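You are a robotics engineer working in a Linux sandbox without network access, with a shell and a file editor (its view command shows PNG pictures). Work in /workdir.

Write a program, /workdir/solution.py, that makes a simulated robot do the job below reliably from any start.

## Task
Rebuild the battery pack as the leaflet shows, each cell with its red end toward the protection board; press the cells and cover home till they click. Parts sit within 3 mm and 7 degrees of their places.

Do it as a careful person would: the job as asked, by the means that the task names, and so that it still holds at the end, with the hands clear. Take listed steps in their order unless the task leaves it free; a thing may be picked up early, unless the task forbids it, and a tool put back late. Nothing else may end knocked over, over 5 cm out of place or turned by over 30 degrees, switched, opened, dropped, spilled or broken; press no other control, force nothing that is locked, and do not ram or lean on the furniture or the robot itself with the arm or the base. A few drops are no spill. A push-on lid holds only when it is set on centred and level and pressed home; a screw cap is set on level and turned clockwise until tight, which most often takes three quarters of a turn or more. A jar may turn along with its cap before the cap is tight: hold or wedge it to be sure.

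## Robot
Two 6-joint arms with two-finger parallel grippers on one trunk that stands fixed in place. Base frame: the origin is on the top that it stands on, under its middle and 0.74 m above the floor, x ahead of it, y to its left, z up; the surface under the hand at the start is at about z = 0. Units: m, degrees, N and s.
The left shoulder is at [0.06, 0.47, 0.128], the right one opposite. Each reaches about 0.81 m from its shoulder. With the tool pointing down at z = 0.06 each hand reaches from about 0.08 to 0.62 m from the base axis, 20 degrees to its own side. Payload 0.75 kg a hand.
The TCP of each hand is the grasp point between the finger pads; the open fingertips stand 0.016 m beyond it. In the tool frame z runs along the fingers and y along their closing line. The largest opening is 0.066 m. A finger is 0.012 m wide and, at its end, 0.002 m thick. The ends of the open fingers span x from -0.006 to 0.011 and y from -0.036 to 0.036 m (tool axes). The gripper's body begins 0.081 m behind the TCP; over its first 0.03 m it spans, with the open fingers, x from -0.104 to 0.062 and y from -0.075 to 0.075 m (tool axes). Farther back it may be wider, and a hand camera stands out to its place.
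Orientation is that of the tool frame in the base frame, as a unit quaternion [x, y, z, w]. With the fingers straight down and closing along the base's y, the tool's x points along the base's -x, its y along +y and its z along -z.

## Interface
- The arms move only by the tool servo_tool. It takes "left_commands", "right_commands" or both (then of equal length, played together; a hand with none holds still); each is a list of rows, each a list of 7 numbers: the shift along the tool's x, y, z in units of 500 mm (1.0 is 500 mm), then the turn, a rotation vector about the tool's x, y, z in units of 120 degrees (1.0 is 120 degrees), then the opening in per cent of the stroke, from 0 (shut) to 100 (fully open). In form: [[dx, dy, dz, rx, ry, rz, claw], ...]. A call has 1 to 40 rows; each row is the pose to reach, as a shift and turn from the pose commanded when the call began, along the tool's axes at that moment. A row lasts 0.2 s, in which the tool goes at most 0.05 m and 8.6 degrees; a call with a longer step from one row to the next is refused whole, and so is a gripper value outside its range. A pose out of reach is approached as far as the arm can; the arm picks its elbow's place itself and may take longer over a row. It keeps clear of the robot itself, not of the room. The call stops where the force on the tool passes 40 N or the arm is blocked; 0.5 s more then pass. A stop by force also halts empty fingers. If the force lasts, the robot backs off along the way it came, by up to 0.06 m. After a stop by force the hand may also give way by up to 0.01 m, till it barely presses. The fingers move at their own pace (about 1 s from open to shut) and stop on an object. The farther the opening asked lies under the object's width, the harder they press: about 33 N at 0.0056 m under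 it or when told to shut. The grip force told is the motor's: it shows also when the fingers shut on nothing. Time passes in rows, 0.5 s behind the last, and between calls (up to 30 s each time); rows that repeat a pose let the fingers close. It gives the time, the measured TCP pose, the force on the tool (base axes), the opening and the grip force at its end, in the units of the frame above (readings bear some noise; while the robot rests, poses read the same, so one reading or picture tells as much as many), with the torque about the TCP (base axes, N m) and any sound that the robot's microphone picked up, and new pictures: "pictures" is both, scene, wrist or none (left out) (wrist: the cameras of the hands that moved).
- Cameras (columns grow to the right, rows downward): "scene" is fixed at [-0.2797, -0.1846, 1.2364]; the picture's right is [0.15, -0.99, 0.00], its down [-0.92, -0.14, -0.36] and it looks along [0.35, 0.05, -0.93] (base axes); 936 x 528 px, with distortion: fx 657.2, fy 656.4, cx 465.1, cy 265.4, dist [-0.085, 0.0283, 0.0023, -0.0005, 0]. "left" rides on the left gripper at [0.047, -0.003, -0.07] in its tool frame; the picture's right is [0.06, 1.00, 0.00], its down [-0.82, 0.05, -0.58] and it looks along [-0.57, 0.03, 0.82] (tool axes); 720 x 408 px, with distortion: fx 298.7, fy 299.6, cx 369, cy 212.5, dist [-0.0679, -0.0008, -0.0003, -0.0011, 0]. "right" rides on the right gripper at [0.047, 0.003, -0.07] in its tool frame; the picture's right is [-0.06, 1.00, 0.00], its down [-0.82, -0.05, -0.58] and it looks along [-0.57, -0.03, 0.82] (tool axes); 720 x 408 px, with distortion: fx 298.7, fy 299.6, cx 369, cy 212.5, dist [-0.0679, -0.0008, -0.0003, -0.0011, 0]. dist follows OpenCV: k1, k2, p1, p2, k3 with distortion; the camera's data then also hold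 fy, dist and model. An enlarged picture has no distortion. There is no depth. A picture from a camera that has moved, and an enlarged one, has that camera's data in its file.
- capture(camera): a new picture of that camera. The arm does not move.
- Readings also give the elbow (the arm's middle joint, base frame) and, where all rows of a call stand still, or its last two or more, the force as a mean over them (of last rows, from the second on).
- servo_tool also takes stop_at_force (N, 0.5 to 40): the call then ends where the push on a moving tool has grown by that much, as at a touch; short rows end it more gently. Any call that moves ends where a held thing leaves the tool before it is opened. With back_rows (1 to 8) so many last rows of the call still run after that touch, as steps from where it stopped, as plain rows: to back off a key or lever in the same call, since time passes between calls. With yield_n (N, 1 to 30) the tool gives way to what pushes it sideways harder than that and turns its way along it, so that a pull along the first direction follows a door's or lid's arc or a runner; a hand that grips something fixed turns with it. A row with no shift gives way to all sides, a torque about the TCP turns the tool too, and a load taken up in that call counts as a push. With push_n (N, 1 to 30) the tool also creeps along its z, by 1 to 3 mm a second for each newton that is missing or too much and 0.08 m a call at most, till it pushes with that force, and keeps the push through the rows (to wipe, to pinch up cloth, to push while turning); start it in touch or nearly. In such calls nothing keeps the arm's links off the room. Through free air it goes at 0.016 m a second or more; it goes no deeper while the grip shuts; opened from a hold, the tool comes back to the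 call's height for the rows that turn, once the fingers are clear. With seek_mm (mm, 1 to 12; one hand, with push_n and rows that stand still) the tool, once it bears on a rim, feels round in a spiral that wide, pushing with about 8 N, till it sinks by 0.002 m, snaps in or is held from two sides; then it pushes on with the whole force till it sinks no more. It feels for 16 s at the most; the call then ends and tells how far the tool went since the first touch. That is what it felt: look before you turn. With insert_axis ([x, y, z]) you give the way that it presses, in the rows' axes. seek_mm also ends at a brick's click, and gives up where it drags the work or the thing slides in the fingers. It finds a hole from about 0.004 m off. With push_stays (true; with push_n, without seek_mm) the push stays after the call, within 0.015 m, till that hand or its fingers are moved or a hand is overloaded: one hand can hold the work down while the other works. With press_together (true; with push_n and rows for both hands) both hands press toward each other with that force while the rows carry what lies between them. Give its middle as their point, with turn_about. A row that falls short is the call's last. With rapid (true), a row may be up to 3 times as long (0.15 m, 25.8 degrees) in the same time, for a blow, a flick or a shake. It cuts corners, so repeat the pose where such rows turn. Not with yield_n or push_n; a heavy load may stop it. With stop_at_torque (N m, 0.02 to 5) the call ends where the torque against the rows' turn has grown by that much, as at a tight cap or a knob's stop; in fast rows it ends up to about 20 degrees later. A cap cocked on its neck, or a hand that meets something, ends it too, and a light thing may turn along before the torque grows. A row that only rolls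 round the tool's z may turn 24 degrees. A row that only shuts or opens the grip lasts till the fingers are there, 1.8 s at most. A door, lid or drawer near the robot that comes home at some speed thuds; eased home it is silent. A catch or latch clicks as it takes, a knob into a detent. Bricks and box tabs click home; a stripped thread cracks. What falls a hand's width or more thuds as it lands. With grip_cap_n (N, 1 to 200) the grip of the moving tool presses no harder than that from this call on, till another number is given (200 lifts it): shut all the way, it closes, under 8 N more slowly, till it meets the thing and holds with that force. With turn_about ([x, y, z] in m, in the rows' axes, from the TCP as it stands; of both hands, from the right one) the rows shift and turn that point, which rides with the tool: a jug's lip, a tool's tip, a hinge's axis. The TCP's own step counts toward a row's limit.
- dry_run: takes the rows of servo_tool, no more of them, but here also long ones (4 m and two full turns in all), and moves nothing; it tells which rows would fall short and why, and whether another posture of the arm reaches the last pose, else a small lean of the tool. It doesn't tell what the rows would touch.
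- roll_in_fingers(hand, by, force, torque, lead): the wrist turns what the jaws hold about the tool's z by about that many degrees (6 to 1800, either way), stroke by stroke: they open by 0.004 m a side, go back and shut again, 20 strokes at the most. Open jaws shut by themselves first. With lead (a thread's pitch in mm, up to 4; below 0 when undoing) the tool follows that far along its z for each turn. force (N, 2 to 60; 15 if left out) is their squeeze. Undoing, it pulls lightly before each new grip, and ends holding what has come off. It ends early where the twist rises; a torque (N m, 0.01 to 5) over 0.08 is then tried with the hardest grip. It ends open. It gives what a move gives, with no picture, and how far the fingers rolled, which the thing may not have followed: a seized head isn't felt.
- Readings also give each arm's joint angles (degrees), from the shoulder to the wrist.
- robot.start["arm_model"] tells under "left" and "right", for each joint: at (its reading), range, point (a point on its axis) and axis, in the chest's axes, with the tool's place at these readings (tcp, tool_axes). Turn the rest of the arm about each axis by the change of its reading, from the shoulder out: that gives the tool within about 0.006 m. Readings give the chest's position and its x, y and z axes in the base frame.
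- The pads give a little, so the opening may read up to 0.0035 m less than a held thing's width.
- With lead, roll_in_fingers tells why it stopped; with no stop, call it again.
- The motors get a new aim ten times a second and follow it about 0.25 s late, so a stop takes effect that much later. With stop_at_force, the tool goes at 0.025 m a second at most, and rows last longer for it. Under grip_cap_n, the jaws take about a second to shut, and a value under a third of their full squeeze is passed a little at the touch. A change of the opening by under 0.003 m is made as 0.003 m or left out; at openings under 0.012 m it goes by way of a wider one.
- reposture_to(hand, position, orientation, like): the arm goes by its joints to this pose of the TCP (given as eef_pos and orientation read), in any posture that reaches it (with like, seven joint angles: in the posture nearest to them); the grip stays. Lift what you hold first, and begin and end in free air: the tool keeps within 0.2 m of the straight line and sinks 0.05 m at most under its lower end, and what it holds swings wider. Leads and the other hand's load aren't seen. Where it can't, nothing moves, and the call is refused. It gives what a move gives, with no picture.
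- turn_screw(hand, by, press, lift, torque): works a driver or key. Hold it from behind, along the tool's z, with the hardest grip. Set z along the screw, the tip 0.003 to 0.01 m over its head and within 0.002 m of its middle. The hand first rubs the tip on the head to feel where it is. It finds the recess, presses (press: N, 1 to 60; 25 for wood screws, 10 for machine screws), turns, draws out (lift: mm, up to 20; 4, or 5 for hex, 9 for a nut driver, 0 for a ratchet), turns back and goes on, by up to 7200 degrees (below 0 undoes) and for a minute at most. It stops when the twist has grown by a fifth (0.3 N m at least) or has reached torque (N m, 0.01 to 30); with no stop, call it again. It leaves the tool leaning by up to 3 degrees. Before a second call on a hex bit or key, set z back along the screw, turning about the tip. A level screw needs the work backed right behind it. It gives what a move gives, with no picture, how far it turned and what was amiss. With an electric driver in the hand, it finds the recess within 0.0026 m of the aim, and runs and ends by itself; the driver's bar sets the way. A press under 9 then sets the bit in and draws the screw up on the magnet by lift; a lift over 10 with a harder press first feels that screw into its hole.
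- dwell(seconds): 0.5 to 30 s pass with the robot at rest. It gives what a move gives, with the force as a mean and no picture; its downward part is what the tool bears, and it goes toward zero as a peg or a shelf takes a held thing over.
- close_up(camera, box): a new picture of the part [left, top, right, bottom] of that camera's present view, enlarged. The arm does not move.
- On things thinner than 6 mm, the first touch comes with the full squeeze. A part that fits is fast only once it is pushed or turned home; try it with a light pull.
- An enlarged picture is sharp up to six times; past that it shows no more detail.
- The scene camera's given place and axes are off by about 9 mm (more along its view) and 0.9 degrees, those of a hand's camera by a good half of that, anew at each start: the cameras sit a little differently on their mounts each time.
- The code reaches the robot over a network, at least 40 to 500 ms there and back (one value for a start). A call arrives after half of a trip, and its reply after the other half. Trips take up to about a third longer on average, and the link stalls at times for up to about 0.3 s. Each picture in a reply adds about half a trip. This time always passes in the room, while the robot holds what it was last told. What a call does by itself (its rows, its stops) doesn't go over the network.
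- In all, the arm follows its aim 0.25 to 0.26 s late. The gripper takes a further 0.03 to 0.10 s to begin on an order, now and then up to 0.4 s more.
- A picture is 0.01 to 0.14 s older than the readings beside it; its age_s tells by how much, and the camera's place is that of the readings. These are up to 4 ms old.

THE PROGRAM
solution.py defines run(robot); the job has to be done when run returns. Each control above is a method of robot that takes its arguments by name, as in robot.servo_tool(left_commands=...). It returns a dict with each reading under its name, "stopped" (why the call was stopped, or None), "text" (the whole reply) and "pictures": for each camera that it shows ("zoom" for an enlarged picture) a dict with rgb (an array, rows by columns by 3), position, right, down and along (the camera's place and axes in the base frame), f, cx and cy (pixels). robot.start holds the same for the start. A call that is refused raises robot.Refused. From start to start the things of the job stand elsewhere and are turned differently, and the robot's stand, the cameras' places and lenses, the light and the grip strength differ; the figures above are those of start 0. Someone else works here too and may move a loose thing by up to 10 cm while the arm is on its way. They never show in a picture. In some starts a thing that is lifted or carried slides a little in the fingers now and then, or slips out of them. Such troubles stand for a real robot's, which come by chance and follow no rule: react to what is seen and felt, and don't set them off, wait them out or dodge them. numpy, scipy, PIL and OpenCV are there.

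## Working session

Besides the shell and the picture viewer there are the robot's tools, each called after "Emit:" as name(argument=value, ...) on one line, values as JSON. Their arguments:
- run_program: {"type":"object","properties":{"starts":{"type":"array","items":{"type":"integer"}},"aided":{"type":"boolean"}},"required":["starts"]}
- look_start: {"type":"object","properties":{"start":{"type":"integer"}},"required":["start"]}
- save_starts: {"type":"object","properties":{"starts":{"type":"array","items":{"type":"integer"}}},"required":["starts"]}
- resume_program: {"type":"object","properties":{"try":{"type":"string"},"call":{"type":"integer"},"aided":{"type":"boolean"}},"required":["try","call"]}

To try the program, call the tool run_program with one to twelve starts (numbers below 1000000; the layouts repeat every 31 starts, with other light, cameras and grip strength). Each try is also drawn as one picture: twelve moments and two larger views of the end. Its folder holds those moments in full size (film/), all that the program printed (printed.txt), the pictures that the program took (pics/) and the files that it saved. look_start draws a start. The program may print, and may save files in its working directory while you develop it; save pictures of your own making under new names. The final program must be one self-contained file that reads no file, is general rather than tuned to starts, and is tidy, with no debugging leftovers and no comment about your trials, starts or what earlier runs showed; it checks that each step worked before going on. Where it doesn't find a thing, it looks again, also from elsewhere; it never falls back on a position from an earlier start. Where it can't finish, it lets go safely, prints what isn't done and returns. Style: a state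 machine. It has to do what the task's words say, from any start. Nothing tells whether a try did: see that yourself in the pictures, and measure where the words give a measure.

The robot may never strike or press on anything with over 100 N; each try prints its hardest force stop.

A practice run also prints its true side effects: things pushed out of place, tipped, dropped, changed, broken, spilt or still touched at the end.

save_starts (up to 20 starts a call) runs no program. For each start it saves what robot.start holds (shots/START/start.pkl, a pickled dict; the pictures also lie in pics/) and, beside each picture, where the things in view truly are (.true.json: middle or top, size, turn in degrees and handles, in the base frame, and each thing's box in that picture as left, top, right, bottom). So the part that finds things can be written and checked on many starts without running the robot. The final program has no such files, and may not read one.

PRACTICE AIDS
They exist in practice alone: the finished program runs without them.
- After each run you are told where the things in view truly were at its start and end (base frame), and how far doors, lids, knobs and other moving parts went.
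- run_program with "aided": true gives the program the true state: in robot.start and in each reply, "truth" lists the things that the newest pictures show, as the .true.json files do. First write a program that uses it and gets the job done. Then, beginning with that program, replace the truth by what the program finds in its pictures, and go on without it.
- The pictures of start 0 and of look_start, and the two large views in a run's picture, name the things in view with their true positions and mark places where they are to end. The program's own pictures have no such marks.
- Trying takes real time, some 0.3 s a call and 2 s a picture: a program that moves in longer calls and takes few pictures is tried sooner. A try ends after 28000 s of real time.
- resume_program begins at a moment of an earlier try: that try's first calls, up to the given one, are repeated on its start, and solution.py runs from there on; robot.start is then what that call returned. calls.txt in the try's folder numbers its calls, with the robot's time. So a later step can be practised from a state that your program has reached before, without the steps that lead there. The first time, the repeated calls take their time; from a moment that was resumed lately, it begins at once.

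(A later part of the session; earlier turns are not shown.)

```bash
cd /workdir; cat src/50_plan.py
```

```text
# ---------------------------------------------------------------- choosing grips, ways into seats, and routes

HOVER = 42.0  # the hand looks at a part from this far before it takes hold
LIFT = 15.0  # a part is lifted straight up by this much before the hand draws back
SLACK = 7.0  # by how much the fingers open wider than a part
SHALLOWEST = 9  # by how much a grip may stay short of its full depth
FAR = 15.0  # clearances count up to here
RELAY = 40.0  # the cost of putting a part down on its way, to take a better hold


def grips(width, height, depth, offsets, pitches, yaws=(0, 180), twists=(0,), cost=0.0):
    """Ways to take hold of a part. Fingers that come with a twist turn it on the table as they shut."""
    return [(hand((offset, 0, height), yaw + twist, pitch) @ pose((0, 0, depth)),
             hand((offset, 0, height), yaw, pitch) @ pose((0, 0, depth)), width, twist, cost + (offset / 10) ** 2 + abs(twist))
            for yaw, twist, pitch, offset in product(yaws, twists, pitches, offsets)]


class Kind:
    """A sort of part: its looks, its bulk, the height of its origin as it lies, and the ways to take hold of it.
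    For each there is the tool's pose in the part's frame before the fingers shut ('grips') and after ('holds').
    It may be set down at any of its 'rolls'; for a round part they are all the same."""

    def __init__(self, name, solids, bulk, rest, options, rolls=(0,), is_round=False):
        self.name, self.solids, self.bulk, self.rest, self.round = name, solids, bulk, rest, is_round
        self.grips, self.holds, self.widths, self.twists, self.costs = map(np.array, zip(*options))
        self.openings = np.clip(self.widths + SLACK + 0.6 * np.abs(self.twists), 22, STROKE)
        self.rolls = np.array([pose(axes=turn(EX, roll)) for roll in rolls])
        self.leans = self.rolls if is_round else np.eye(4)[None]
        self.points = np.vstack([np.linspace(a, b, int(np.linalg.norm(b - a) / 12) + 2)
                                 for solid in bulk for a, b in solid.corners[solid.all_edges()]])


GENTLE, ANY = range(-40, 41, 8), range(-56, 57, 4)
STEEP = [pitch for pitch in ANY if abs(pitch) >= 32]
CELLS = Kind("cell", CELL, [rod([(-32.5, 9.4), (32.5, 9.4)], sides=8)], 9.1,
             grips(18, 0, 7, (0, -8, 8, -16, 16, -24, 24), GENTLE)
             + grips(18, 0, 7, (0, -20, 20), STEEP, twists=(0, -20, 20, -40, 40), cost=6), range(-54, 55, 6), True)
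PCBS = Kind("protection board", PCB, PCB[:2], 0.0,
            grips(9, 9, 0, (0,), ANY) + grips(22, 9, 0, (0,), ANY, (-90, 90), cost=2)
            + grips(9, 11, 0, (0,), ANY, twists=(-15, 15, -30, 30, -45, 45))
            + grips(22, 13, 3, (0,), np.outer(SIDES, range(60, 81, 4)).ravel(), (-90, 90), cost=2), (0, -18, 18, -34, 34))
COVERS = Kind("cover", COVER, COVER[:1], 0.0, grips(58, 6, 0, (0, -12, 12, -24, 24, -40, 40), GENTLE))


class Part:
    def __init__(self, kind, T):
        self.kind, self.T = kind, unrolled(T) if kind.round else T

    def bulk(self):
        return [solid.at(self.T) for solid in self.kind.bulk]

    def astray(self):
        """Whether the part lies on the shell."""
        return any(floor(point) > BOARD_TOP for point in move(self.T, self.kind.points))


def unrolled(T, up=EZ):
    """A round part's pose, turned about its x so that its z points up as far as it can."""
    across = unit(np.cross(up, T[:3, 0]))
    return pose(T[:3, 3], np.c_[T[:3, 0], across, np.cross(T[:3, 0], across)])


class Seat:
    """A place for a part. Each of its ways is a row of the part's poses: it hovers at the first, and is in free air
    for the first 'free' of them. Laid in, it stands no more than 'proud' above its pose; pressed, it has a 'top'."""

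    def __init__(self, name, kind, stage, poses, ways, free, proud, top=None):
        self.name, self.kind, self.stage, self.poses, self.ways = name, kind, stage, poses, np.array(ways)
        self.free, self.proud, self.top = free, proud, top
        self.filled, self.clicked, self.tries, self.presses = False, False, 0, 0

    def holds(self, T, across=2.5, height=2.5, angle=4.5):
        """Whether a part at a pose, if any, lies in the seat."""
        if T is None:
            return False
        T = Part(self.kind, T).T
        shift = T[:3, 3] - self.poses[0][:3, 3]
        return np.hypot(*shift[:2]) < across and shift[2] < height and min(gap(T, home)[1] for home in self.poses) < angle


def straight_ways(poses, heights):
    return [[raised(T, height) for height in heights] for T in poses]


def cell_ways(x, y):
    """A cell goes in with one end low, is slid till that end meets its contact, and is then laid level."""
    steps = ((-2.5, 57, 10), (-2.5, 47, 10), (-2.5, 37.5, 10), (5.5, 37.5, 10), (5.5, 33.5, 3), (4, 30.5, 0), (1, 27, 0))
    return [[pose((x + end * shift, y, z), turn(EY, end * slope) @ turn(EX, lean)) for shift, z, slope in steps]
            for end in SIDES for lean in range(-24, 25, 6)]


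def leaflet_seats():
    """The seats in the leaflet's order: the board, the far row of cells, the near row, the cover."""
    pegs, lid = [pose((104.1, 0, 18), turn(EZ, side * 90)) for side in SIDES], [pose((0, 0, 19))]
    cells = [Seat(f"cell {k + 1} of the {row} row", CELLS, stage, [pose((x, y, 26))], cell_ways(x, y), 3, 8.0, 33.0)
             for stage, row, y in ((1, "far", ROW_Y), (2, "near", -ROW_Y)) for k, x in enumerate(SLOT_X)]
    return [Seat("protection board", PCBS, 0, pegs, straight_ways(pegs, (26, 11, 8, -3)), 3, 4.0), *cells,
            Seat("cover", COVERS, 3, lid, straight_ways(lid, (36, 22, 14, 9, -3)), 4, 3.5, 37.5)]


def floor(place):
    """The height at which things lie at a place: in the shell, on the kit board or on the table."""
    x, y = np.abs(place[:2])
    return 21.0 if x < 121 and y < 29 else BOARD_TOP if x < 220 and y < 120 else 0.0


def clearance(solids, poses, points):
    """For each of an array of poses, how near the points that ride on it come to any of the solids."""
    flat = poses.reshape(-1, 4, 4).astype(np.float32)
    placed = points.astype(np.float32) @ flat[:, :3, :3].transpose(0, 2, 1) + flat[:, None, :3, 3]
    placed = np.ascontiguousarray(placed.reshape(-1, 3).T)
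    least = np.full(placed.shape[1], FAR)
    low, high = placed.min(1, initial=1e9), placed.max(1, initial=-1e9)
    for solid in solids:
        start, end = solid.corners.min(0) - FAR, solid.corners.max(0) + FAR
        if (start < high).all() and (end > low).all():
            near = np.flatnonzero(placed[2] < end[2])
            near = near[((placed[:, near].T > start) & (placed[:, near].T < end)).all(1)]
            least[near] = np.minimum(least[near], solid.depth(placed[:, near].T))
    return least.reshape(len(flat), len(points)).min(1).reshape(poses.shape[:-2])


def lifted(poses):
    """Where the tool goes with a part that it has taken."""
    return raised(poses @ pose((0, 0, -HOVER)), LIFT)


def tilt(poses):
    return np.degrees(np.arccos(np.clip(-poses[..., 2, 2], -1, 1)))


def crowding(room, comfort, least):
    """The cost of a clearance."""
    return np.where(room > least, 6 * np.maximum(1 - room / comfort, 0) ** 2, np.inf)


class Bench:
    """What stands where, and what the hands can do about it."""

    def __init__(self, arms):
        self.arms, self.seats, self.loose, self.fixtures = arms, leaflet_seats(), [], {}
        self.barred = []

    def placed(self):
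        return [Part(seat.kind, seat.poses[0]) for seat in self.seats if seat.filled]

    def pack(self):
        """The looks of the shell with all that it holds."""
        return SHELL + [solid.at(part.T) for part in self.placed() for solid in part.kind.solids]

    def in_place(self, kind, T, camera):
        """Whether what a camera shows at a pose is a part that is in its seat already, seen at a wrong distance."""
        return any(seat.filled and seat.kind is kind and seat.holds(toward(camera[:3, 3], T, seat.poses[0][2, 3]), 5, 1, 12)
                   for seat in self.seats)

    def beside_tray(self, part):
        """Whether a part may lie outside the tray. That is hard to make out, so it gives way to one that overlaps it."""
        if "tray" not in self.fixtures:
            return True
        tray = self.fixtures["tray"]
        normals, offsets = tray[0].normals[1:-1], tray[0].offsets[1:-1]
        gaps = (move(part.T, part.kind.points) @ normals.T - offsets).min(0)
        if -30 < gaps.max() < 0:
            self.fixtures["tray"] = [solid.at(pose(gaps.max() * normals[gaps.argmax()])) for solid in tray]
        return gaps.max() > -30

    def wanted(self, kind):
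        return sum(seat.kind is kind and not seat.filled for seat in self.seats)

    def firm(self):
        """What a hand must never touch on its way."""
        parts = [solid for part in self.placed() for solid in part.bulk()]
        return parts + self.fixtures.get("leaflet", LEAFLET_ZONE) + UPRIGHTS + [solid.at(self.arms[0].base) for solid in ROBOT]

    def yielding(self, but=None):
        """What a finger may edge aside a little, where there is no other way to a part."""
        return [solid for part in self.loose if part is not but for solid in part.bulk()] + self.fixtures.get("tray", [])

    def obstacles(self, but=None):
        return self.firm() + self.yielding(but)

    def strain(self, arm, poses):
        """The cost of poses that stretch the arm, bring a joint near its end, or are like one that it would not reach."""
        q = arm.solve(poses)
        room = arm.chain.room(q)
        for owner, T in self.barred:
            if owner is arm:
                room[np.abs((poses - T)[..., :3, :] * (60, 60, 60, 1)).max((-1, -2)) < 10] = 0
        return np.where(room > 1, np.maximum(3 - room, 0) ** 2 + np.maximum(3 - q[..., 2] / 20, 0) ** 2, np.inf)

    def grasps(self, part):
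        """The tool's poses for each lean and grip of a part, and what they cost each arm."""
        kind = part.kind
        poses = part.T @ kind.leans[:, None] @ kind.grips
        course = np.array([poses, lifted(poses)])
        reached = np.isfinite([self.strain(arm, course).max(0) for arm in self.arms]).any(0)
        allowed = reached & (tilt(poses) < 58) & ~((kind.twists != 0) & part.astray())
        cost = np.where(allowed, (tilt(poses) / 15) ** 2 + kind.costs, np.inf)
        for _, T in self.barred:  # fingers that close along the same line as in a failed grip are less likely to do
            cost += 15 * (np.abs(poses[..., :3, 1] @ T[:3, 1]) > 0.965) * (gap(T, part.T)[0] < 45)
        for width, opening in set(zip(kind.widths, kind.openings)):
            mine = np.isfinite(cost) & (kind.widths == width) & (kind.openings == opening)
            opened = hand_points(opening)
            inner = fingertip_points(width, width + 3)
            outer = np.vstack([fingertip_points(opening, opening + SLACK), opened[8:24] + (0, 0, 2)])
            chosen, back = poses[mine], np.zeros(mine.sum())
            for _ in range(SHALLOWEST + 1):
                blocked = (clearance(GROUND, chosen, inner) < 0.3) | (clearance(GROUND, raised(chosen, 3), outer) < 0)
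                chosen[blocked] = chosen[blocked] @ pose((0, 0, -1))
                back += blocked
            extra = np.where(back > SHALLOWEST, np.inf, back ** 2 / 6 + 5 * np.maximum(back - 5, 0))
            sound = np.isfinite(extra)
            for solids, points, comfort, least in ((self.firm(), opened, 6, -1), (self.yielding(part), opened, 6, -9),
                                                   (GROUND, opened[24:], 3, -1)):
                extra[sound] += crowding(clearance(solids, chosen[sound], points), comfort, least)
            chosen[:, :3, 3] += chosen[:, :3, 2] * np.maximum(back - 7, 0)[:, None]  # the shallowest touch the ground
            poses[mine] = chosen
            cost[mine] += extra
        course = np.array([poses, lifted(poses)])
        return poses, {arm: cost + self.strain(arm, course).max(0) for arm in self.arms}

    def layings(self, seat, holds, widths, but=None):
        """What each way into a seat costs each arm, for each of some poses of the tool in the part's frame."""
        course = seat.ways[:, None, [0, 2, -1]] @ holds[:, None]
        cost = (tilt(course).max(-1) / 12) ** 2
        for width in set(widths):
            mine = (widths == width) & (cost < 20)
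            room = clearance(self.obstacles(but), raised(course[mine][:, -1], 2), hand_points(min(width + 5, STROKE)))
            cost[mine] += crowding(room, 2, -1)
        cost[cost >= 20] = np.inf
        return {arm: cost + self.strain(arm, course).max(-1) for arm in self.arms}

    def best(self, part, grasps, seat, layings):
        """The cheapest plan for one part and one seat."""
        poses, costs = grasps
        plans = []
        for arm in self.arms:
            total = costs[arm] + np.minimum(layings[arm].min(0), RELAY)
            lean, grip = np.unravel_index(total.argmin(), total.shape)
            plans.append(Plan(total[lean, grip], arm, part, seat, poses[lean, grip], grip))
        return min(plans, key=lambda plan: plan.cost)

    def ready(self, seat):
        """Whether it is a seat's turn, and nothing lies in the way."""
        due = all(other.filled for other in self.seats if other.stage < seat.stage)
        return due and not any(part.astray() for part in self.loose)

    def plans(self):
        """Shares the loose parts out among the empty seats; gives the plans for the next stage, the best first.
        A part that lies astray on the shell goes before all others."""
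        astray = [part for part in self.loose if part.astray()][:1]
        first = next(seat for seat in self.seats if not seat.filled and all(seat.kind is part.kind for part in astray))
        kind, last = first.kind, first.stage if astray else np.inf
        seats = [seat for seat in self.seats if seat.kind is kind and not seat.filled and seat.stage <= last]
        grasps = {part: self.grasps(part) for part in astray or self.loose if part.kind is kind}
        layings = {seat: self.layings(seat, kind.holds, kind.widths, *astray) for seat in seats}
        table = [[self.best(part, grasps[part], seat, layings[seat]) for seat in seats] for part in grasps]
        costs = np.reshape([min(plan.cost, 100) * (1.05 if plan.seat.stage == first.stage else 1)
                            for row in table for plan in row], (-1, len(seats)))
        shared = [table[row][column] for row, column in zip(*linear_sum_assignment(costs))]
        return sorted((plan for plan in shared if plan.seat.stage == first.stage), key=lambda plan: plan.cost)

    def replan(self, plan):
        """The best plan for the same part and seat, now that the part is known better; a grip like the last is favoured."""
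        poses, costs = self.grasps(plan.part)
        change = np.abs((poses - plan.grasp)[..., :3, :] * (60, 60, 60, 1)).max((-1, -2))
        costs = {arm: cost + np.minimum(change / 12, 2) + 2 * (arm is not plan.arm) for arm, cost in costs.items()}
        kind = plan.part.kind
        return self.best(plan.part, (poses, costs), plan.seat, self.layings(plan.seat, kind.holds, kind.widths, plan.part))

    def cheapest(self, poses, costs, opening, arms):
        """Of some poses of an empty hand, the best one that is clear, and the arm for it."""
        room = clearance(self.obstacles() + GROUND, poses, hand_points(opening))
        totals = np.array([costs + crowding(room, FAR, 5) + self.strain(arm, poses) + 2 * arm.parked for arm in arms])
        number, index = np.unravel_index(totals.argmin(), totals.shape)
        return (arms[number], poses[index]) if np.isfinite(totals.min()) else (None, None)

    def vantage(self, point, distance):
        """An arm and a pose from which its camera sees a point from above, clear of the fingers."""
        poses = np.array([hand((0, 0, 0), *angles) for angles in product(range(0, 360, 45), *[range(-30, 31, 15)] * 2)])
        cameras = poses @ self.arms[0].mount
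        rays = cameras[:, :3, :3] @ unit((0, -0.3, 1))
        poses[:, :3, 3] += point - distance * rays - cameras[:, :3, 3]
        return self.cheapest(poses, (tilt(poses) / 20) ** 2 + 12 * (1 + rays[:, 2]), STROKE, self.arms)

    def resting_place(self, plan, hold):
        """The held part's pose at a free, flat spot from which one of the hands can bring it to its seat."""
        kind = plan.part.kind
        spots = np.array([pose((x, y, kind.rest + floor((x, y))), turn(EZ, yaw))
                          for x, y, yaw in product(range(-280, 301, 30), range(-200, 101, 30), range(0, 360, 45))])
        flat = np.array([len({floor(corner) for corner in move(T, kind.bulk[0].corners)}) == 1 for T in spots])
        spots = spots[flat & (clearance(GROUND, raised(spots, 2), kind.points) > 1)
                      & (clearance(self.obstacles(), spots, kind.points) > 12)]
        central = kind.costs == 0
        layings = self.layings(plan.seat, kind.grips[central], kind.widths[central])
        again = spots[:, None] @ kind.grips[central]
        onward = np.min([self.strain(arm, again) + (tilt(again) / 15) ** 2 + layings[arm].min(0) for arm in self.arms],
                        (0, 2))
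        poses = spots[:, None] @ kind.rolls
        cost = (np.minimum(onward, RELAY) + np.linalg.norm((spots - plan.arm.tool())[:, :3, 3], axis=1) / 100)[:, None]
        cost = cost + (tilt(poses @ hold) / 15) ** 2 + self.strain(plan.arm, poses @ hold)
        cost += self.strain(plan.arm, raised(poses @ hold, HOVER)) + (0 if kind.round else 60 * kind.rolls[:, 1, 2] ** 2)
        sound, points = np.isfinite(cost), hand_points(min(plan.width + SLACK, STROKE))
        cost[sound] += (crowding(clearance(self.obstacles(), poses[sound] @ hold, points), 10, 3)
                        + crowding(clearance(GROUND, poses[sound] @ hold, points), 1, -2.5))
        return poses.reshape(-1, 4, 4)[cost.argmin()] if np.isfinite(cost.min(initial=np.inf)) else None

    def route(self, arm, goal, load):
        """Joint angles on the way to a posture: even in the joints, bowed up or aside as far as it takes to be clear."""
        solids = self.obstacles() + GROUND
        points = np.vstack([hand_points(max(arm.width, arm.opening)), load])
        shares = np.linspace(0, 1, 49)
        even = arm.tool(arm.q + shares[:, None] * (goal - arm.q))
        need = min(10, *clearance(solids, even[[0, -1]], points)) - 1
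        bow = np.sin(np.minimum(2 * np.minimum(shares, 1 - shares) / 0.6, 1) * np.pi / 2)
        best = (min(need, 0), None)
        for aside, up in sorted(product((0, -30, 30, -70, 70, -120), (0, 12, 25, 45, 80, 130)), key=np.linalg.norm):
            poses = even.copy()
            poses[:, 1:3, 3] += np.outer(bow, (aside, up))
            path = arm.solve(poses)
            reached = arm.chain.room(path).min() > min(0.3, *arm.chain.room(path[[0, -1]])) - 0.01
            if reached and np.abs(np.diff(path, axis=0)).max() < 20:
                room = clearance(solids, poses, points).min()
                if room > need:
                    return path
                best = max(best, (room, path), key=lambda option: option[0])
        return best[1]


class Plan:
    """An arm takes a part at a pose of the tool, with one of its kind's grips, and brings it to a seat."""

    def __init__(self, cost, arm, part, seat, grasp, grip):
        self.cost, self.arm, self.part, self.seat, self.grasp = cost, arm, part, seat, grasp
        self.width, self.twist, self.opening = part.kind.widths[grip], part.kind.twists[grip], part.kind.openings[grip]
        self.misses = 0
```

```bash
cd /workdir; cat src/60_sight.py; sed -n 1,200p src/70_job.py
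```

```text
# ---------------------------------------------------------------- recognising things

TABLE = ((-340, 400), (-330, 240))
# For each kind: the grain of the search in mm, its step in degrees, and how much of the outlines of its
# first two solids has to be found.
SEARCH = {CELLS: (2.0, 10, (0.5, 0.5)), COVERS: (4.0, 4, (0.65, 0.5)), PCBS: (1.5, 10, (0.65, 0.3))}
ON_SIDE = pose((0, 0, 9), turn(EX, -104.4))  # how the protection board may lie after a fall


def surround(T, solids, margin):
    """The corners of a box round a shape at a pose."""
    corners = np.vstack([solid.corners for solid in solids])
    return move(T, block(*np.c_[corners.min(0) - (margin, margin, 0), corners.max(0) + (margin, margin, 0)]).corners)


def area_corners(area):
    return block(*area, (0, 40)).corners


def toward(eye, T, height):
    """A pose, moved along the line of sight to another height."""
    return pose((eye - T[:3, 3]) * (height - T[2, 3]) / (eye[2] - T[2, 3])) @ T


def convincing(fit, kind):
    return fit.whole(0.5, 16) and all(fit.good(least, 8, fit.owner == k) for k, least in enumerate(SEARCH[kind][2]))


def find_shell(view, camera, pack, area, facing):
    """The shell's pose in an area of the frame in which the camera is given, or None."""
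    fits = [fit_outline(view, pack + [KIT_BOARD], inv(camera) @ T, [10, 10, 8, 0.7, 0.7, 4], [6, 4, 3, 2], spacing=3)
            for _, T in hunt(view, camera, JIG, area, 0, 3.0, facing + np.arange(-15, 16, 3), 3)]
    fits = [fit for fit in fits if fit.good(0.6, 40, fit.owner < len(pack))]
    return camera @ max(fits, key=lambda fit: fit.support).T if fits else None


def find_fixture(view, camera, solids, area, blinds=()):
    """The pose of a large thing that stands in an area of the table, or None."""
    T = inv(camera) @ pose((*np.mean(area, 1), 0))
    T = slide(view, solids, T, np.ptp(area, axis=1) / 2, np.arange(-9, 9.1, 1.5), pitch=3, blockers=blinds)
    fit = fit_outline(view, solids, T, [5, 5, 0.5, 0.1, 0.1, 2], [6, 4, 3], blinds, spacing=3)
    return camera @ fit.T if fit.good(0.38) else None


def find_parts(view, camera, kind, area, blinds=(), depth=1.0, fallen=False):
    """The parts of a kind that a picture shows in an area, the surest first; 'depth' is the doubt about their height."""
    grain, angle, _ = SEARCH[kind]
    eye, found = camera[:3, 3], []
    for stance in [pose((0, 0, kind.rest))] + [ON_SIDE] * (fallen and kind is PCBS):
        height, attitude = stance[2, 3], pose(axes=stance[:3, :3])
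        solids = [solid.at(attitude) for solid in kind.solids]
        for score, T in hunt(view, camera, solids[:2], area, height + 3, grain, np.arange(0, 360, angle), 12):
            T = inv(camera) @ toward(eye, T, height + floor(T[:3, 3]))
            fit = fit_outline(view, solids, T, [6, 6, depth, 0.5, depth, 6], [6, 4, 3, 2, 1.5], blinds, spacing=2)
            if convincing(fit, kind):
                found.append((score * fit.support ** 3, Part(kind, camera @ fit.T @ attitude)))
    return [part for _, part in sorted(found, key=lambda pair: -pair[0])]


def best_fit(fits):
    """The pose that the best of some fits gives, if it is good enough; no more are made after a very good one."""
    best = None
    for fit in fits:
        if fit.whole(best.support if best else 0.6):
            best = fit
        if fit.whole(0.75):
            break
    return best and best.T


def refine_part(view, camera, part, blinds):
    """A part's pose from a close picture, or None if it isn't near where it was thought to be.
    It may lie higher or lower, and lean on something; against dark things only the cover's label shows."""
    kind, level = part.kind, raised(flattened(part.T), part.T[2, 3])
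    doubt = [6, 6, 6, 0.5 if kind.round else 6, 6, 6]
    slopes = [turn(EY, side * 9) for side in SIDES] + [turn(EX, side * 18) for side in SIDES if not kind.round]
    guesses = [(None, lifts) for lifts in ((-4, 0, 4), (8, 12, 16, 20), (-8, -12))] + [(axes, (-4, 0, 4, 8)) for axes in slopes]

    def attempt(axes, lifts, solids):
        attitude = pose(axes=axes) @ inv(level) @ part.T
        T = slide(view, [solid.at(attitude) for solid in solids], inv(camera) @ level, (12, 12), (-8, -4, 0, 4, 8), lifts,
                  2, blinds)
        return fit_outline(view, solids, T @ attitude, doubt, [4, 3, 2, 1, 1, 0.7], blinds, spacing=3)

    looks = (COVER, COVER[1:]) if kind is COVERS else (kind.solids,)
    T = best_fit(attempt(*guess, solids) for guess in guesses for solids in looks)
    if T is None:
        return None
    T, eye = camera @ T, camera[:3, 3]
    return toward(eye, T, max(T[2, 3], kind.rest + min(floor(T[:3, 3]), BOARD_TOP)))


def refine_held(view, arm, kind, held):
    """A held part's pose in the tool's frame, where it may have slid or swung between the fingers; or None."""
    blinds, doubt = arm.blinds(), [4, 2, 4, 0.5 if kind.round else 4, 3 if kind is PCBS else 6, 3]
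    swung = [inv(arm.mount) @ pose(TIP, turn(EY, swing)) @ pose(-TIP) @ held for swing in (0, -12, 12, -25, 25)]
    starts = chain(swung[:1], (slide(view, kind.solids, T, (24, 2), (0,), (-8, -4, 0, 4), 2, blinds) for T in swung))
    T = best_fit(fit_outline(view, kind.solids, T, doubt, [3, 2, 1.5, 1, 0.7], blinds, spacing=3) for T in starts)
    return None if T is None else arm.mount @ T


def fit_shell(view, arm, solids, search, load=()):
    """The shell in a hand's picture, looked for up to 'search' mm from where the arm's readings put it."""
    camera, blinds = arm.camera(), arm.blinds() + list(load)
    ray = camera[:3, :3] @ (0, -0.4, 1)
    pivot = np.array([np.clip(camera[0, 3] + ray[0] * (15 - camera[2, 3]) / ray[2], -110, 110), 0, 15])
    if not search:
        return fit_outline(view, solids, inv(camera), [2] * 3 + [0.6] * 3, [3, 2, 1.5, 1, 1], blinds, pivot)
    T = slide(view, solids, inv(camera), (search, search), (-4, 0, 4), np.linspace(-1, 1, 5) * min(search / 2, 16), 3.0,
              blinds, pivot)
    return fit_outline(view, solids, T, [15] * 3 + [5] * 3, [8, 8, 6, 4, 2, 1, 1], blinds, pivot, 5)


def fit_fingertips(views, arm):
    """The fingers in the camera's frame. They are what stays dark in all of some pictures."""
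    solids, first = fingers(arm.width), views[0]
    view = View(np.max([view.rgb for view in views], 0), first.f, first.centre, first.told)
    starts = [slide(view, solids, pose((0, 0, depth)) @ inv(arm.told_mount), (13.5, 13.5), pitch=1.5, pivot=TIP)
              for depth in range(-24, 33, 4)]
    fits = [fit_outline(view, solids, T, [5] * 3 + [0.5] * 3, [3, 2, 1, 0.7], pivot=TIP, spacing=2) for T in starts]
    return max(fits, key=lambda fit: fit.support)


def find_seated(view, camera, seat, blinds):
    """The pose of a part that a picture shows in a seat, the right way round, or None."""
    fit = fit_outline(view, seat.kind.solids, inv(camera) @ seat.poses[0], [2] * 6, [2, 1.5, 1, 1], blinds, spacing=2)
    return camera @ fit.T if fit.whole(0.68) else None


# ---------------------------------------------------------------- the job, as a state machine

SHELL_AREA = ((100, 450), (-220, 220))  # in the base frame
# What else stands on the table: the shape that is looked for, the shape that is kept clear of, and where to look.
FIXTURES = {"leaflet": (LEAFLET_FACE, LEAFLET, ((-120, 150), (110, 230))), "tray": (TRAY[:1], TRAY, ((-470, -340), (10, 200)))}
# Views of the shell for calibrating: fingertips' x and height, yaw, pitch and lean, mirrored for the left arm.
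CALIBRATION_VIEWS = ((70, 95, 0, 0, 0), (70, 60, 0, 0, -15), (20, 55, 0, -18, 0), (95, 60, 0, 12, 8),
                     (30, 60, 180, 0, 0), (60, 80, 180, 10, 12), (50, 70, 45, 0, 0))
PUSHES = (9, 15, 21, 28, 35, 42)  # newtons, asked one after the other till the click
MOST_TRIES, MOST_MISSES, MOST_SEARCHES, MOST_REFUSALS = 12, 3, 3, 4


class Job:
    """Each state is a method that returns the next state, or None at the end."""

    def __init__(self, robot):
        self.robot = robot
        self.arms = [Arm(robot, side) for side in ("right", "left")]
        self.bench = Bench(self.arms)
        self.told_scene = View.of(robot.start["pictures"]["scene"]).told
        self.calibration = None
        self.scene = None  # the scene camera's pose, if that camera shows the shell
        self.uncalibrated = list(self.arms)
        self.ghosts = []  # parts that the scene camera showed, but that a hand's camera didn't find
        self.plan = self.way = None
        self.seat = None  # the seat that is being pressed or checked
        self.doubtful = []  # seats that wait to be checked
        self.inspected = False
        self.hold = None  # the tool's pose in the frame of the part that it holds
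        self.shell, self.witness = np.eye(4), None  # the shell's pose as it was last seen, and by which arm
        self.searches = self.refusals = 0
        self.trouble = None

    def run(self):
        state = self.begin
        while state is not None:
            try:
                state = state()
            except self.robot.Refused:
                self.refusals += 1
                if self.refusals > 2 * MOST_REFUSALS:
                    state = self.report
                elif self.refusals > MOST_REFUSALS or self.calibration is None:
                    state = self.give_up("the robot refused its orders")
                else:
                    state = self.recover

    # ------------------------------------------------------------ moving about

    def parking(self, arm):
        """Where a hand waits: to its own side, and farther ahead where the scene camera has to look past its elbow."""
        ahead = 410 if -arm.sign * self.told_scene[1, 3] > 450 else 270
        return arm.base @ pose((ahead, -arm.sign * 480, 250), DOWN)

    def route(self, arm, T):
        load = np.zeros((0, 3))
        if self.hold is not None and arm is self.plan.arm:
            load = move(inv(self.hold), self.plan.part.kind.points)
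        return self.bench.route(arm, arm.solve(T), load)

    def park(self, *arms):
        for arm in arms:
            if not arm.parked:
                arm.opening = STROKE if arm.width > STROKE - 2 else arm.opening
                path = self.route(arm, self.parking(arm))
                arm.parked = path is not None and arm.sweep(path)
        return all(arm.parked for arm in arms)

    def travel(self, arm, T, then=()):
        """Takes a hand to a pose, if the robot will let it go there and on through further poses."""
        if not self.park(*[other for other in self.arms if other is not arm]):
            return False
        path = self.route(arm, T)
        if path is None or not arm.reaches(np.vstack([path, *[arm.solve(further) for further in then]])):
            self.bench.barred.append((arm, T))
            return False
        arm.parked = False
        return arm.sweep(path)

    def holding(self):
        return self.hold is not None and -4.5 < self.plan.arm.width - self.plan.width < 1.5

    def let_go(self):
        """Opens the fingers a little and takes them up and away."""
        arm, self.hold = self.plan.arm, None
        arm.grip(min(max(self.plan.width, arm.width) + SLACK, STROKE))
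        arm.glide(raised(arm.tool(), 30))

    def look_at(self, point, distance, frame=None):
        """Brings a hand's camera over a point; gives the arm and its picture."""
        arm, T = self.bench.vantage(np.array(point, float), distance)
        if arm is not None:
            arm.opening = STROKE
        return (arm, arm.look(frame)) if arm is not None and self.travel(arm, T) else (None, None)

    # ------------------------------------------------------------ finding out where things are

    def begin(self):
        """Takes both hands out of the view and finds the shell, which all other places are measured from."""
        for arm in self.arms:
            arm.parked = arm.glide(self.parking(arm), pace=25)
        for margin in (150, 400):
            frame = move(inv(self.told_scene), area_corners(np.add(SHELL_AREA, (-margin, margin))))
            shell = find_shell(close_up(self.robot, "scene", frame), self.told_scene, SHELL, SHELL_AREA, -90)
            if shell is not None:
                self.scene = inv(shell) @ self.told_scene
                self.calibration = Calibration(self.arms, inv(flattened(shell)))
                return self.survey
        return self.scout

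    def scout(self):
        """The scene camera doesn't show the shell: the hands look for it, and will do all the looking from then on."""
        for y, arm in product((200, 80), self.arms):
            arm.glide(pose((200, -arm.sign * y, 250), DOWN), pace=25)
            view = arm.look()
            arm.parked = arm.glide(self.parking(arm), pace=25)
            shell = find_shell(view, view.told, SHELL, SHELL_AREA, -90)
            if shell is not None:
                self.calibration = Calibration(self.arms, inv(flattened(shell)))
                return self.calibrate
        return self.give_up("the shell was not found")

    def note(self, view, camera, area, blinds=(), depth=1.0, ghosts=()):
        """Adds the missing parts that a picture shows to those known."""
        for kind in filter(self.missing, SEARCH):
            for part in find_parts(view, camera, kind, area, blinds, depth, fallen=self.plan is not None):
                taken = [solid for other in self.bench.loose + self.bench.placed()
                         if other.kind is kind or kind is PCBS for solid in other.bulk()]
                taken += self.bench.fixtures.get("leaflet", [])
                column = part.T[:3, 3] + np.outer(np.arange(-10, 11, 5), EZ)
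                known = any(solid.depth(column).min() < 0 for solid in taken) or self.bench.in_place(kind, part.T, camera)
                false = any(ghost.kind is kind and gap(ghost.T, part.T)[0] < 5 for ghost in ghosts)
                if self.missing(kind) and not known and not false and self.bench.beside_tray(part):
                    self.bench.loose.append(part)

    def note_fixtures(self, view, camera, blinds=()):
        for name, (face, solids, area) in FIXTURES.items():
            T = None if name in self.bench.fixtures else find_fixture(view, camera, face, area, blinds)
            if T is not None:
                self.bench.fixtures[name] = [solid.at(T) for solid in solids]

    def keep_centred(self, shell, tolerance):
        """If the shell has been shifted, measures all places from it anew. Gives its pose after that."""
        if shell is None or np.abs(move(shell, JIG[0].corners) - JIG[0].corners)[:, :2].max() < tolerance:
            return shell
        back = inv(flattened(shell))
        self.scene = None if self.scene is None else back @ self.scene
        self.calibration.rebase(back)
        for part in self.bench.loose:
            part.T = part.T if part.astray() else back @ part.T
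        self.bench.fixtures = {name: [solid.at(back) for solid in solids] for name, solids in self.bench.fixtures.items()}
        return back @ shell

    def missing(self, kind):
        return self.bench.wanted(kind) - sum(part.kind is kind for part in self.bench.loose)

    def survey(self):
        """Finds the leaflet, the tray and the loose parts with the scene camera."""
        self.bench.loose = []
        if self.scene is None:
            return self.calibrate if self.uncalibrated else self.search
        self.park(*self.arms)
        if len(self.bench.fixtures) < len(FIXTURES):
            frame = np.vstack([move(pose((*np.mean(area, 1), 0)), surround(np.eye(4), solids, 60))
                               for _, solids, area in FIXTURES.values()])
            self.note_fixtures(close_up(self.robot, "scene", move(inv(self.scene), frame)), self.scene)
        view = close_up(self.robot, "scene", move(inv(self.scene), area_corners(TABLE)))
        self.keep_centred(find_shell(view, self.scene, self.bench.pack(), ((-130, 130), (-130, 130)), 0), 8)
        self.note(view, self.scene, TABLE, ghosts=self.ghosts)
        return self.calibrate if self.uncalibrated else self.search

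    def calibrate(self):
        """Lets one hand look at the shell from several sides, to learn where its fingers and camera truly are."""
        arm, views = self.uncalibrated[0], []
        arm.opening = STROKE
        for x, z, yaw, pitch, lean in CALIBRATION_VIEWS:
            shifts = np.arange(-30, 121, 15)
            poses = np.array([hand((arm.sign * (x + shift), 0, z), yaw + 90 - 90 * arm.sign, pitch, arm.sign * lean + more)
                              for more in (0, -10 * arm.sign, 10 * arm.sign) for shift in shifts])
            costs = np.concatenate([(shifts / 30) ** 2 + extra for extra in (0, 3, 3)])
            _, T = self.bench.cheapest(poses, costs, STROKE, [arm])
            if self.calibration.sure(arm) or T is None or not self.travel(arm, T):
                continue
            views.append(arm.look())
            self.calibration.add_tip(arm, fit_fingertips(views, arm))
            fit = fit_shell(views[-1], arm, SHELL, 12 if self.calibration.count(arm) else 54)
            if fit.good(0.6, 150):
                self.calibration.add(arm, fit)
        if self.calibration.count(arm) < 3 or arm not in self.calibration.tips:
            return self.give_up(f"the {arm.side} hand could not make out the shell")
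        self.uncalibrated.pop(0)
        return self.calibrate if self.uncalibrated else self.search

    def search(self):
        """Looks with the hands' cameras for things that the scene camera didn't show; for parts first round the mast."""
        for name, (_, _, area) in FIXTURES.items():
            arm, view = (None, None) if name in self.bench.fixtures else self.look_at((*np.mean(area, 1), 0), 350)
            if view is not None:
```

```bash
cd /workdir; sed -n 200,490p src/70_job.py; cat dev/debug.py
```

```text
            if view is not None:
                self.note_fixtures(view, arm.camera(), arm.blinds())
        mast = self.arms[0].base[:2, 3]
        stations = product(*[np.arange(low + 70, high, 140) for low, high in TABLE])
        for x, y in sorted(stations, key=lambda station: np.linalg.norm(station - mast - (0, 100))):
            if not any(self.missing(kind) for kind in SEARCH):
                return self.choose
            arm, view = self.look_at((x, y, 10), 260)
            if view is not None:
                self.note(view, arm.camera(), ((x - 180, x + 180), (y - 180, y + 180)), arm.blinds(), 4.0)
        self.ghosts, self.searches = [], self.searches + 1
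        return self.choose

    # ------------------------------------------------------------ bringing one part to its seat

    def choose(self):
        """Picks the next part, its seat, the arm and the grip."""
        if self.doubtful:
            self.seat = self.doubtful.pop(0)
            self.seat.presses = 0
            return self.check
        if all(seat.filled for seat in self.bench.seats):
            return self.finish
        plans = self.bench.plans()
        if not plans:
            return self.survey if self.searches < MOST_SEARCHES else self.give_up("a part was not found")
        self.plan = plans[0]
        if not np.isfinite(self.plan.cost):
            return self.retry(self.plan.seat, self.reconsider)
        if self.plan.part.kind is COVERS and not self.plan.part.astray():
            return self.retry(self.plan.seat, self.take_aim if self.inspected else self.inspect)
        return self.retry(self.plan.seat, self.approach)

    def retry(self, seat, state):
        seat.tries += 1
        return state if seat.tries <= MOST_TRIES else self.give_up(f"the {seat.name} took too many tries")

    def reconsider(self):
        """No grip seems to work: measures the part closely, and gives the grips that failed another chance."""
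        part, self.bench.barred = self.plan.part, []
        arm, view = self.look_at(part.T[:3, 3], 150, surround(part.T, part.kind.solids, 25))
        if view is not None and not self.measure(view, arm, part):
            self.ghosts.append(part)
            return self.survey
        return self.choose

    def measure(self, view, arm, part):
        """Corrects a loose part's pose from a hand's picture; tells whether the picture shows it."""
        others = [solid.at(inv(arm.camera())) for solid in self.bench.obstacles(part)]
        T = refine_part(view, arm.camera(), part, arm.blinds() + others)
        found = T is not None and not self.bench.in_place(part.kind, T, arm.camera())
        if found:
            part.T = Part(part.kind, T).T
            self.bench.beside_tray(part)
        return found

    def inspect(self):
        """Looks over all that the cover will hide; what doesn't clearly sit right is checked on its own."""
        arm = view = None
        for seat in self.bench.seats[:-1]:
            if view is None or not seat.holds(self.seated(view, arm, seat)):
                arm, view = self.look_at(seat.poses[0][:3, 3], 150)
                if view is not None and not (self.sight_shell(view, arm) and seat.holds(self.seated(view, arm, seat))):
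                    self.doubtful.append(seat)
        self.inspected = True
        return self.choose

    def take_aim(self):
        """Sights the shell with the empty hand, from where the cover will hide it."""
        plan, arm = self.plan, self.plan.arm
        arm.opening = STROKE
        there = self.travel(arm, plan.seat.ways[0, 0] @ inv(plan.part.T) @ plan.grasp)
        return self.approach if there and self.sight_shell(arm.look(), arm) else self.survey

    def examine(self, seat):
        """Looks closely at a seat; gives the pose of a part that lies in it or nearly so, or None."""
        part = Part(seat.kind, raised(seat.poses[0], 4))
        self.bench.loose.append(part)
        arm, view = self.look_at(part.T[:3, 3], 150, surround(part.T, seat.kind.solids, 25))
        self.bench.loose.remove(part)
        if view is None:
            return None
        self.sight_shell(view, arm, [solid.at(inv(arm.camera()) @ part.T) for solid in seat.kind.solids])
        T = self.seated(view, arm, seat)
        return T if seat.holds(T) else refine_part(view, inv(self.shell) @ arm.camera(), part, arm.blinds())

    def sight_shell(self, view, arm, load=()):
        """Notes where a hand's picture shows the shell; tells whether it does."""
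        T = best_fit(fit_shell(view, arm, self.bench.pack(), search, load) for search in (0, 9, 30))
        self.shell, self.witness = np.eye(4) if T is None else self.keep_centred(arm.camera() @ T, 4), arm
        return T is not None

    def seated(self, view, arm, seat):
        """The pose of a part that a hand's picture shows in a seat, or None."""
        return find_seated(view, inv(self.shell) @ arm.camera(), seat, arm.blinds())

    def approach(self):
        """Hovers over the part and measures it with the hand's camera."""
        arm, part = self.plan.arm, self.plan.part
        for _ in range(3):
            plan, hover = self.plan, self.plan.grasp @ pose((0, 0, -HOVER))
            arm.opening = min(plan.opening + 21, STROKE)
            if not self.travel(arm, hover, (plan.grasp, lifted(plan.grasp))):
                self.bench.barred.append((arm, plan.grasp))
                return self.choose
            if not self.measure(arm.look(surround(part.T, part.kind.solids, 14)), arm, part):
                self.bench.barred.append((arm, plan.grasp))
                return self.look_around
            self.plan = self.bench.replan(plan)
            distance, angle = gap(self.plan.grasp, plan.grasp)
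            if not np.isfinite(self.plan.cost) or self.plan.arm is not arm:
                break
            if distance < 18 and angle < 20:
                return self.grasp
        return self.choose

    def look_around(self):
        """The part isn't where it was: looks for it nearby, else over the whole table."""
        arm, lost = self.plan.arm, self.plan.part
        self.bench.loose.remove(lost)
        arm.opening = STROKE
        arm.glide(raised(arm.tool(), 40))
        area = lost.T[:2, 3:] + (-150, 150)
        self.note(arm.look(), arm.camera(), area, arm.blinds(), 6.0)
        if not self.missing(lost.kind):
            return self.choose
        self.ghosts.append(lost)
        return self.survey

    def grasp(self):
        """Closes the fingers on the part and lifts it."""
        plan, arm = self.plan, self.plan.arm
        near = raised(plan.grasp @ pose((0, 0, -12)), 8)
        arm.opening = plan.opening
        arm.glide(near)
        arm.settle(near, 1.0, 1.5)
        arm.glide(plan.grasp, pace=5)
        if gap(arm.tool(), plan.grasp)[0] < 7:
            arm.settle(plan.grasp, 1.5, 1.0, 2, 2)
            arm.grip(0)
            tip = move(arm.tool(), TIP)
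            held = inv(arm.tool()) @ pose(tip, turn(EZ, plan.twist)) @ pose(-tip) @ plan.part.T
            held[1, 3] = 0
            self.take(held)
        if not self.holding():
            self.bench.barred.append((arm, plan.grasp))
            self.let_go()
            return self.choose
        self.bench.loose.remove(plan.part)
        arm.glide(raised(arm.tool(), LIFT), lifted(arm.tool()))
        return self.carry

    def take(self, held):
        self.hold = inv(unrolled(held, -EZ) if self.plan.part.kind.round else held)

    def best_way(self):
        plan = self.plan
        costs = self.bench.layings(plan.seat, self.hold[None], np.array([plan.width]))[plan.arm][:, 0]
        costs += [gap(plan.arm.tool(), way[0] @ self.hold)[1] / 90 for way in plan.seat.ways]
        return plan.seat.ways[costs.argmin()] if np.isfinite(costs.min()) and self.bench.ready(plan.seat) else None

    def carry(self):
        """Brings the part over its seat, and measures both the part in the fingers and the shell."""
        plan, arm, kind = self.plan, self.plan.arm, self.plan.part.kind
        for _ in range(3):
            self.way = self.best_way()
            if not self.holding() or self.way is None or not self.travel(arm, self.way[0] @ self.hold):
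                break
            view = arm.look(surround(arm.tool() @ inv(self.hold), kind.solids, 22))
            held = refine_held(view, arm, kind, inv(self.hold))
            if held is None:
                break
            self.take(held)
            load = [solid.at(inv(arm.mount) @ held) for solid in kind.solids]
            if not (kind is COVERS or self.sight_shell(view, arm, load) or self.sight_shell(arm.look(), arm, load)):
                break
            self.way = self.best_way()
            if self.way is not None and gap(arm.tool(), self.way[0] @ self.hold)[1] < 20:
                return self.lay
        return self.recover

    def lay(self):
        """Lowers the part into its seat and lets go."""
        seat, arm = self.plan.seat, self.plan.arm
        goals = self.shell @ self.way @ self.hold
        arm.clicked = False
        for goal in goals[1:seat.free]:
            arm.glide(goal, pace=4)
            arm.settle(goal, 0.7, 1.3, 0.6 if seat.kind is COVERS else 1.2, 4)
            if arm.bearing:
                return self.back_off
        arm.glide(*goals[seat.free:], pace=3)
        if not self.holding():
            return self.recover
        if (inv(self.shell) @ arm.tool() @ inv(self.hold) - seat.poses[0])[2, 3] > seat.proud:
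            return self.back_off
        self.let_go()
        self.seat, self.inspected = seat, seat.kind is COVERS
        seat.clicked, seat.presses = arm.clicked, 0
        return self.check if seat.top is None else self.press

    def press(self):
        """Pushes on the part with the fingertips, harder and harder till it clicks: on its middle, then toward its ends."""
        seat, worker = self.seat, self.witness
        opening, reach = (9, 15) if seat.kind.round else (20, 70)
        spot = seat.poses[0][:2, 3] + ((0, -reach, reach)[seat.presses], 0)
        seat.presses += 1
        angles = np.array(list(product((0, 180), (0, -8, 8, -16, 16), (0, -4, 4, -8, 8, -12, 12))))
        poses = np.array([hand((*spot, seat.top + 14), *each) for each in angles])
        costs = (angles[:, 1] / 8) ** 2 + (angles[:, 2] / 4) ** 2 + (poses[:, :3, 0] @ worker.tool()[:3, 0] < 0)
        arm, T = self.bench.cheapest(poses, costs, opening, self.arms)
        if arm is None:
            return self.check
        arm.opening, arm.clicked = opening, seat.clicked
        T = self.shell @ T if arm is worker else T
        if not self.travel(arm, T):
            return self.check
        arm.settle(T, 1.0, 2.0)
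        arm.glide(raised(T, -9.5), pace=3)
        sunk = arm.push(PUSHES, move(T, TIP)[2] - 12)
        arm.glide(raised(arm.tool(), 20))
        seat.clicked = arm.clicked
        seat.filled = seat.clicked and sunk
        return self.choose if seat.filled else self.check

    def check(self):
        """Looks whether the part sits in its seat. If it nearly does it is pressed again, else it counts as loose."""
        seat = self.seat
        T = self.examine(seat)
        seat.filled = seat.holds(T) and (seat.top is None or seat.clicked)
        if seat.filled:
            return self.choose
        if seat.top is not None and seat.presses < 3 and seat.holds(T, 4, 9, 9):
            return self.press
        if T is None:
            return self.survey
        self.bench.loose.append(Part(seat.kind, T))
        return self.choose

    # ------------------------------------------------------------ when something has gone amiss

    def back_off(self):
        """The part has met something on its way in: lifts it for another try or, after some, puts it down to see what."""
        plan = self.plan
        plan.arm.glide(raised(plan.arm.tool(), 25))
        plan.misses += 1
        if plan.misses < MOST_MISSES:
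            return self.retry(plan.seat, self.carry)
        self.doubtful.append(plan.seat)
        return self.recover

    def put_down(self):
        """Sets a part that is still in the fingers down on a free spot."""
        arm = self.plan.arm
        for _ in range(3):
            spot = self.bench.resting_place(self.plan, self.hold) if self.holding() else None
            if spot is not None and self.travel(arm, raised(spot, 30) @ self.hold):
                arm.glide(raised(spot, 9) @ self.hold)
                break
        if self.holding():
            points = move(arm.tool() @ inv(self.hold), self.plan.part.kind.points)
            arm.glide(raised(arm.tool(), floor(points.mean(0)) - points[:, 2].min()), pace=4)
        self.let_go()

    def recover(self):
        if self.hold is not None:
            self.put_down()
        return self.survey

    def give_up(self, trouble):
        self.trouble = trouble
        return self.finish

    def finish(self):
        """Lets go of everything and takes the hands away."""
        if self.hold is not None:
            self.put_down()
        if self.calibration is not None:
            self.park(*self.arms)
        return self.report

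    def report(self):
        left = [seat.name for seat in self.bench.seats if not seat.filled]
        print(f"Stopped because {self.trouble}. Not done: {', '.join(left)}." if left else "The pack is assembled.")


def run(robot):
    Job(robot).run()


# ================= dev logging (not part of the final program)
import pickle as _pk, re as _re, time as _time, traceback as _tb, io as _io
np.set_printoptions(precision=1, suppress=True, linewidth=200)
_LOG, _OUT, _J, _N, _T = [], [], [], [0], []
def _p(*a): _OUT.append(' '.join(x if isinstance(x, str) else ('%.2f' % x if isinstance(x, (float, np.floating)) else str(x)) for x in a))
def _xt(r): return [l for l in r['text'].split('\n') if not _re.match(r'(left|right)_(eef_pos|orientation|ft_force|moment|gripper_width|finger_force|joint angles|elbow|mean force):|time:|stops so far|chest |(left|right) joints allow', l)]
def _f(T): return '(%.1f %.1f %.1f|y%.1f p%.1f r%.1f)' % (*T[:3, 3], heading(T[:3, 0]), np.degrees(np.arcsin(T[2, 0])), np.degrees(np.arcsin(T[2, 1])))
def _h(T): return '(%.1f %.1f %.1f|t%.0f)' % (*move(T, TIP), tilt(T))
class _Robot:
    def __init__(s, r): s.r, s.start, s.Refused, s.last = r, r.start, r.Refused, None
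    def servo_tool(s, **k):
        _N[0] += 1
        if _N[0] > globals().get('MAX_CALLS', 750): raise RuntimeError('dev cap')
        try: t = _time.time(); r = s.r.servo_tool(**k); _T.append(('s', len(list(k.values())[0]), _time.time() - t, r['time']))
        except s.Refused as e: _p('   REFUSED', str(e)[:200]); raise
        s.last = r; side = list(k)[0].split('_')[0]; F = np.array(r[side + '_ft_force'])
        if _xt(r) or r['stopped'] or np.linalg.norm(F) > 22: _p('   ! call', _N[0], side, r['stopped'], str(_xt(r))[:260], F)
        return r
    def dry_run(s, **k):
        _N[0] += 1; t = _time.time(); r = s.r.dry_run(**k); _T.append(('d', len(list(k.values())[0]), _time.time() - t, 0))
        if 'short' in r['text']: _p('   dry', r['text'][:300])
        return r
    def close_up(s, **k):
        _N[0] += 1; t = _time.time(); r = s.r.close_up(**k); _T.append((k['camera'], r['pictures']['zoom']['f'], _time.time() - t, 0)); p = dict(r['pictures']['zoom']); p['rgb'] = cv2.imencode('.jpg', np.ascontiguousarray(p['rgb']), [1, 96, cv2.IMWRITE_JPEG_SAMPLING_FACTOR, cv2.IMWRITE_JPEG_SAMPLING_FACTOR_444])[1]
        e = dict(name=_STATE[0], camera=k['camera'], pic=p, truth=r.get('truth'), scene=_J[0].scene, base=_J[0].arms[0].base)
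        for a in _J[0].arms:
            if a.side == k['camera']: e.update(q=a.q, w=a.width, tool=a.tool(), mount=a.mount, hold=_J[0].hold)
        e['placed'] = [(x.kind.name, x.T) for x in _J[0].bench.placed()]; e['loose'] = [(x.kind.name, x.T) for x in _J[0].bench.loose]
        if _J[0].plan: e['part'] = (_J[0].plan.part.kind.name, _J[0].plan.part.T)
        _LOG.append(e); _p('   pic', len(_LOG) - 1, k['camera'], 'f%.0f' % p['f']); return r
_STATE = ['']
def _wrap_state(name):
    fn = getattr(Job, name)
    def w(s):
        _STATE[0] = name; t = _time.process_time(); _p('>', name, 'call', _N[0]); nxt = fn(s)
        if name == 'choose' and s.plan: _p('   plan', s.plan.seat.name, s.plan.arm.side, s.plan.cost, _f(s.plan.part.T), _h(s.plan.grasp), 'try', s.plan.seat.tries, 'twist', s.plan.twist)
        if name in ('survey', 'search', 'look_around'): _p('   loose', *[x.kind.name[:2] + _f(x.T) for x in s.bench.loose])
        if name == 'approach' and s.plan: _p('   plan', s.plan.arm.side, s.plan.cost, _h(s.plan.grasp))
        if name == 'grasp': _p('   width', s.plan.arm.width, 'held', _f(inv(s.hold)) if s.hold is not None else None)
        if name == 'calibrate': _p('   x', s.calibration.x, 'res', np.abs(s.calibration.misses(s.calibration.x)[30:]).max())
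        _SEQ.append(name); _CPU[name] = _CPU.get(name, 0) + _time.process_time() - t
        return nxt
    setattr(Job, name, w)
_SEQ, _CPU = [], {}
for _n in 'begin scout survey calibrate search choose reconsider inspect take_aim approach look_around grasp carry lay back_off press check recover finish'.split():
    if hasattr(Job, _n): _wrap_state(_n)
_kc = Job.keep_centred
def _kc2(s, shell, tol):
    r = _kc(s, shell, tol)
    if r is not shell: _p('   RECENTRED', _f(shell))
    return r
Job.keep_centred = _kc2
_fo = fit_outline; _FITS = []
def fit_outline(*a, **k):
    f = _fo(*a, **k); _FITS.append(f); return f
def _wrap_fn(name, show):
    fn = globals()[name]
    def w(*a, **k):
        _FITS.clear(); r = fn(*a, **k); _p('  ', name, show(r, *a), *['%.2f/%d(e%.2f/%d)' % (f.support, len(f.found), f.found[f.ends].mean() if f.ends.any() else 0, f.ends.sum()) for f in _FITS[:6]]); return r
    globals()[name] = w
_o = lambda r, *a: None if r is None else _f(r)
_wrap_fn('refine_part', _o); _wrap_fn('refine_held', _o); _wrap_fn('find_fixture', _o); _wrap_fn('find_shell', _o)
_wrap_fn('fit_shell', lambda r, v, arm, *a: unstep(inv(r.hinge) @ arm.camera() @ r.T @ r.hinge) / DEGREES)
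_wrap_fn('fit_fingertips', lambda r, *a: move(r.T, TIP)); _wrap_fn('find_seated', lambda r, v, c, seat, b: '%s %s %s' % (seat.holds(r), seat.name, _f(c @ _FITS[-1].T)))
def _wrap_arm(name, show):
    fn = getattr(Arm, name)
    def w(s, *a, **k):
        r = fn(s, *a, **k); _p('     ', name, r, *show(s, *a)); return r
    setattr(Arm, name, w)
_F = lambda s: np.array((_J[0].robot.last or _J[0].robot.start)[s.side + '_ft_force'])
_wrap_arm('settle', lambda s, T, *a: (move(s.tool(), TIP) - move(T, TIP), gap(s.tool(), T)[1]))
_wrap_arm('glide', lambda s, *T: (_h(s.tool()), move(s.tool(), TIP) - move(T[-1], TIP), _F(s)))
_wrap_arm('grip', lambda s, o: (o, s.width, _h(s.tool())))
_wrap_arm('lead_for', lambda s, o: (o, _h(s.tool()), _F(s)))
def run(robot):
    t0 = _time.time(); j = Job(_Robot(robot)); _J.append(j)
    if 'STOP_AT' in globals(): setattr(Job, STOP_AT, lambda s: s.finish)
    try: j.run()
    except Exception: _p(_tb.format_exc()); print(_tb.format_exc()[-300:])
    finally:
        _p('cpu', str({k: round(v) for k, v in _CPU.items()}))
        open('log.txt', 'w').write('\n'.join(_OUT) + '\n'); _pk.dump(_LOG, open('log.pkl', 'wb')); _pk.dump((t0, _time.time(), _T), open('time.pkl', 'wb'))
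        print(''.join(x[:2] + ' ' for x in _SEQ if x not in ('grasp', 'carry', 'lay', 'approach')), len(_LOG), 'pics', _N[0], 'calls')
```

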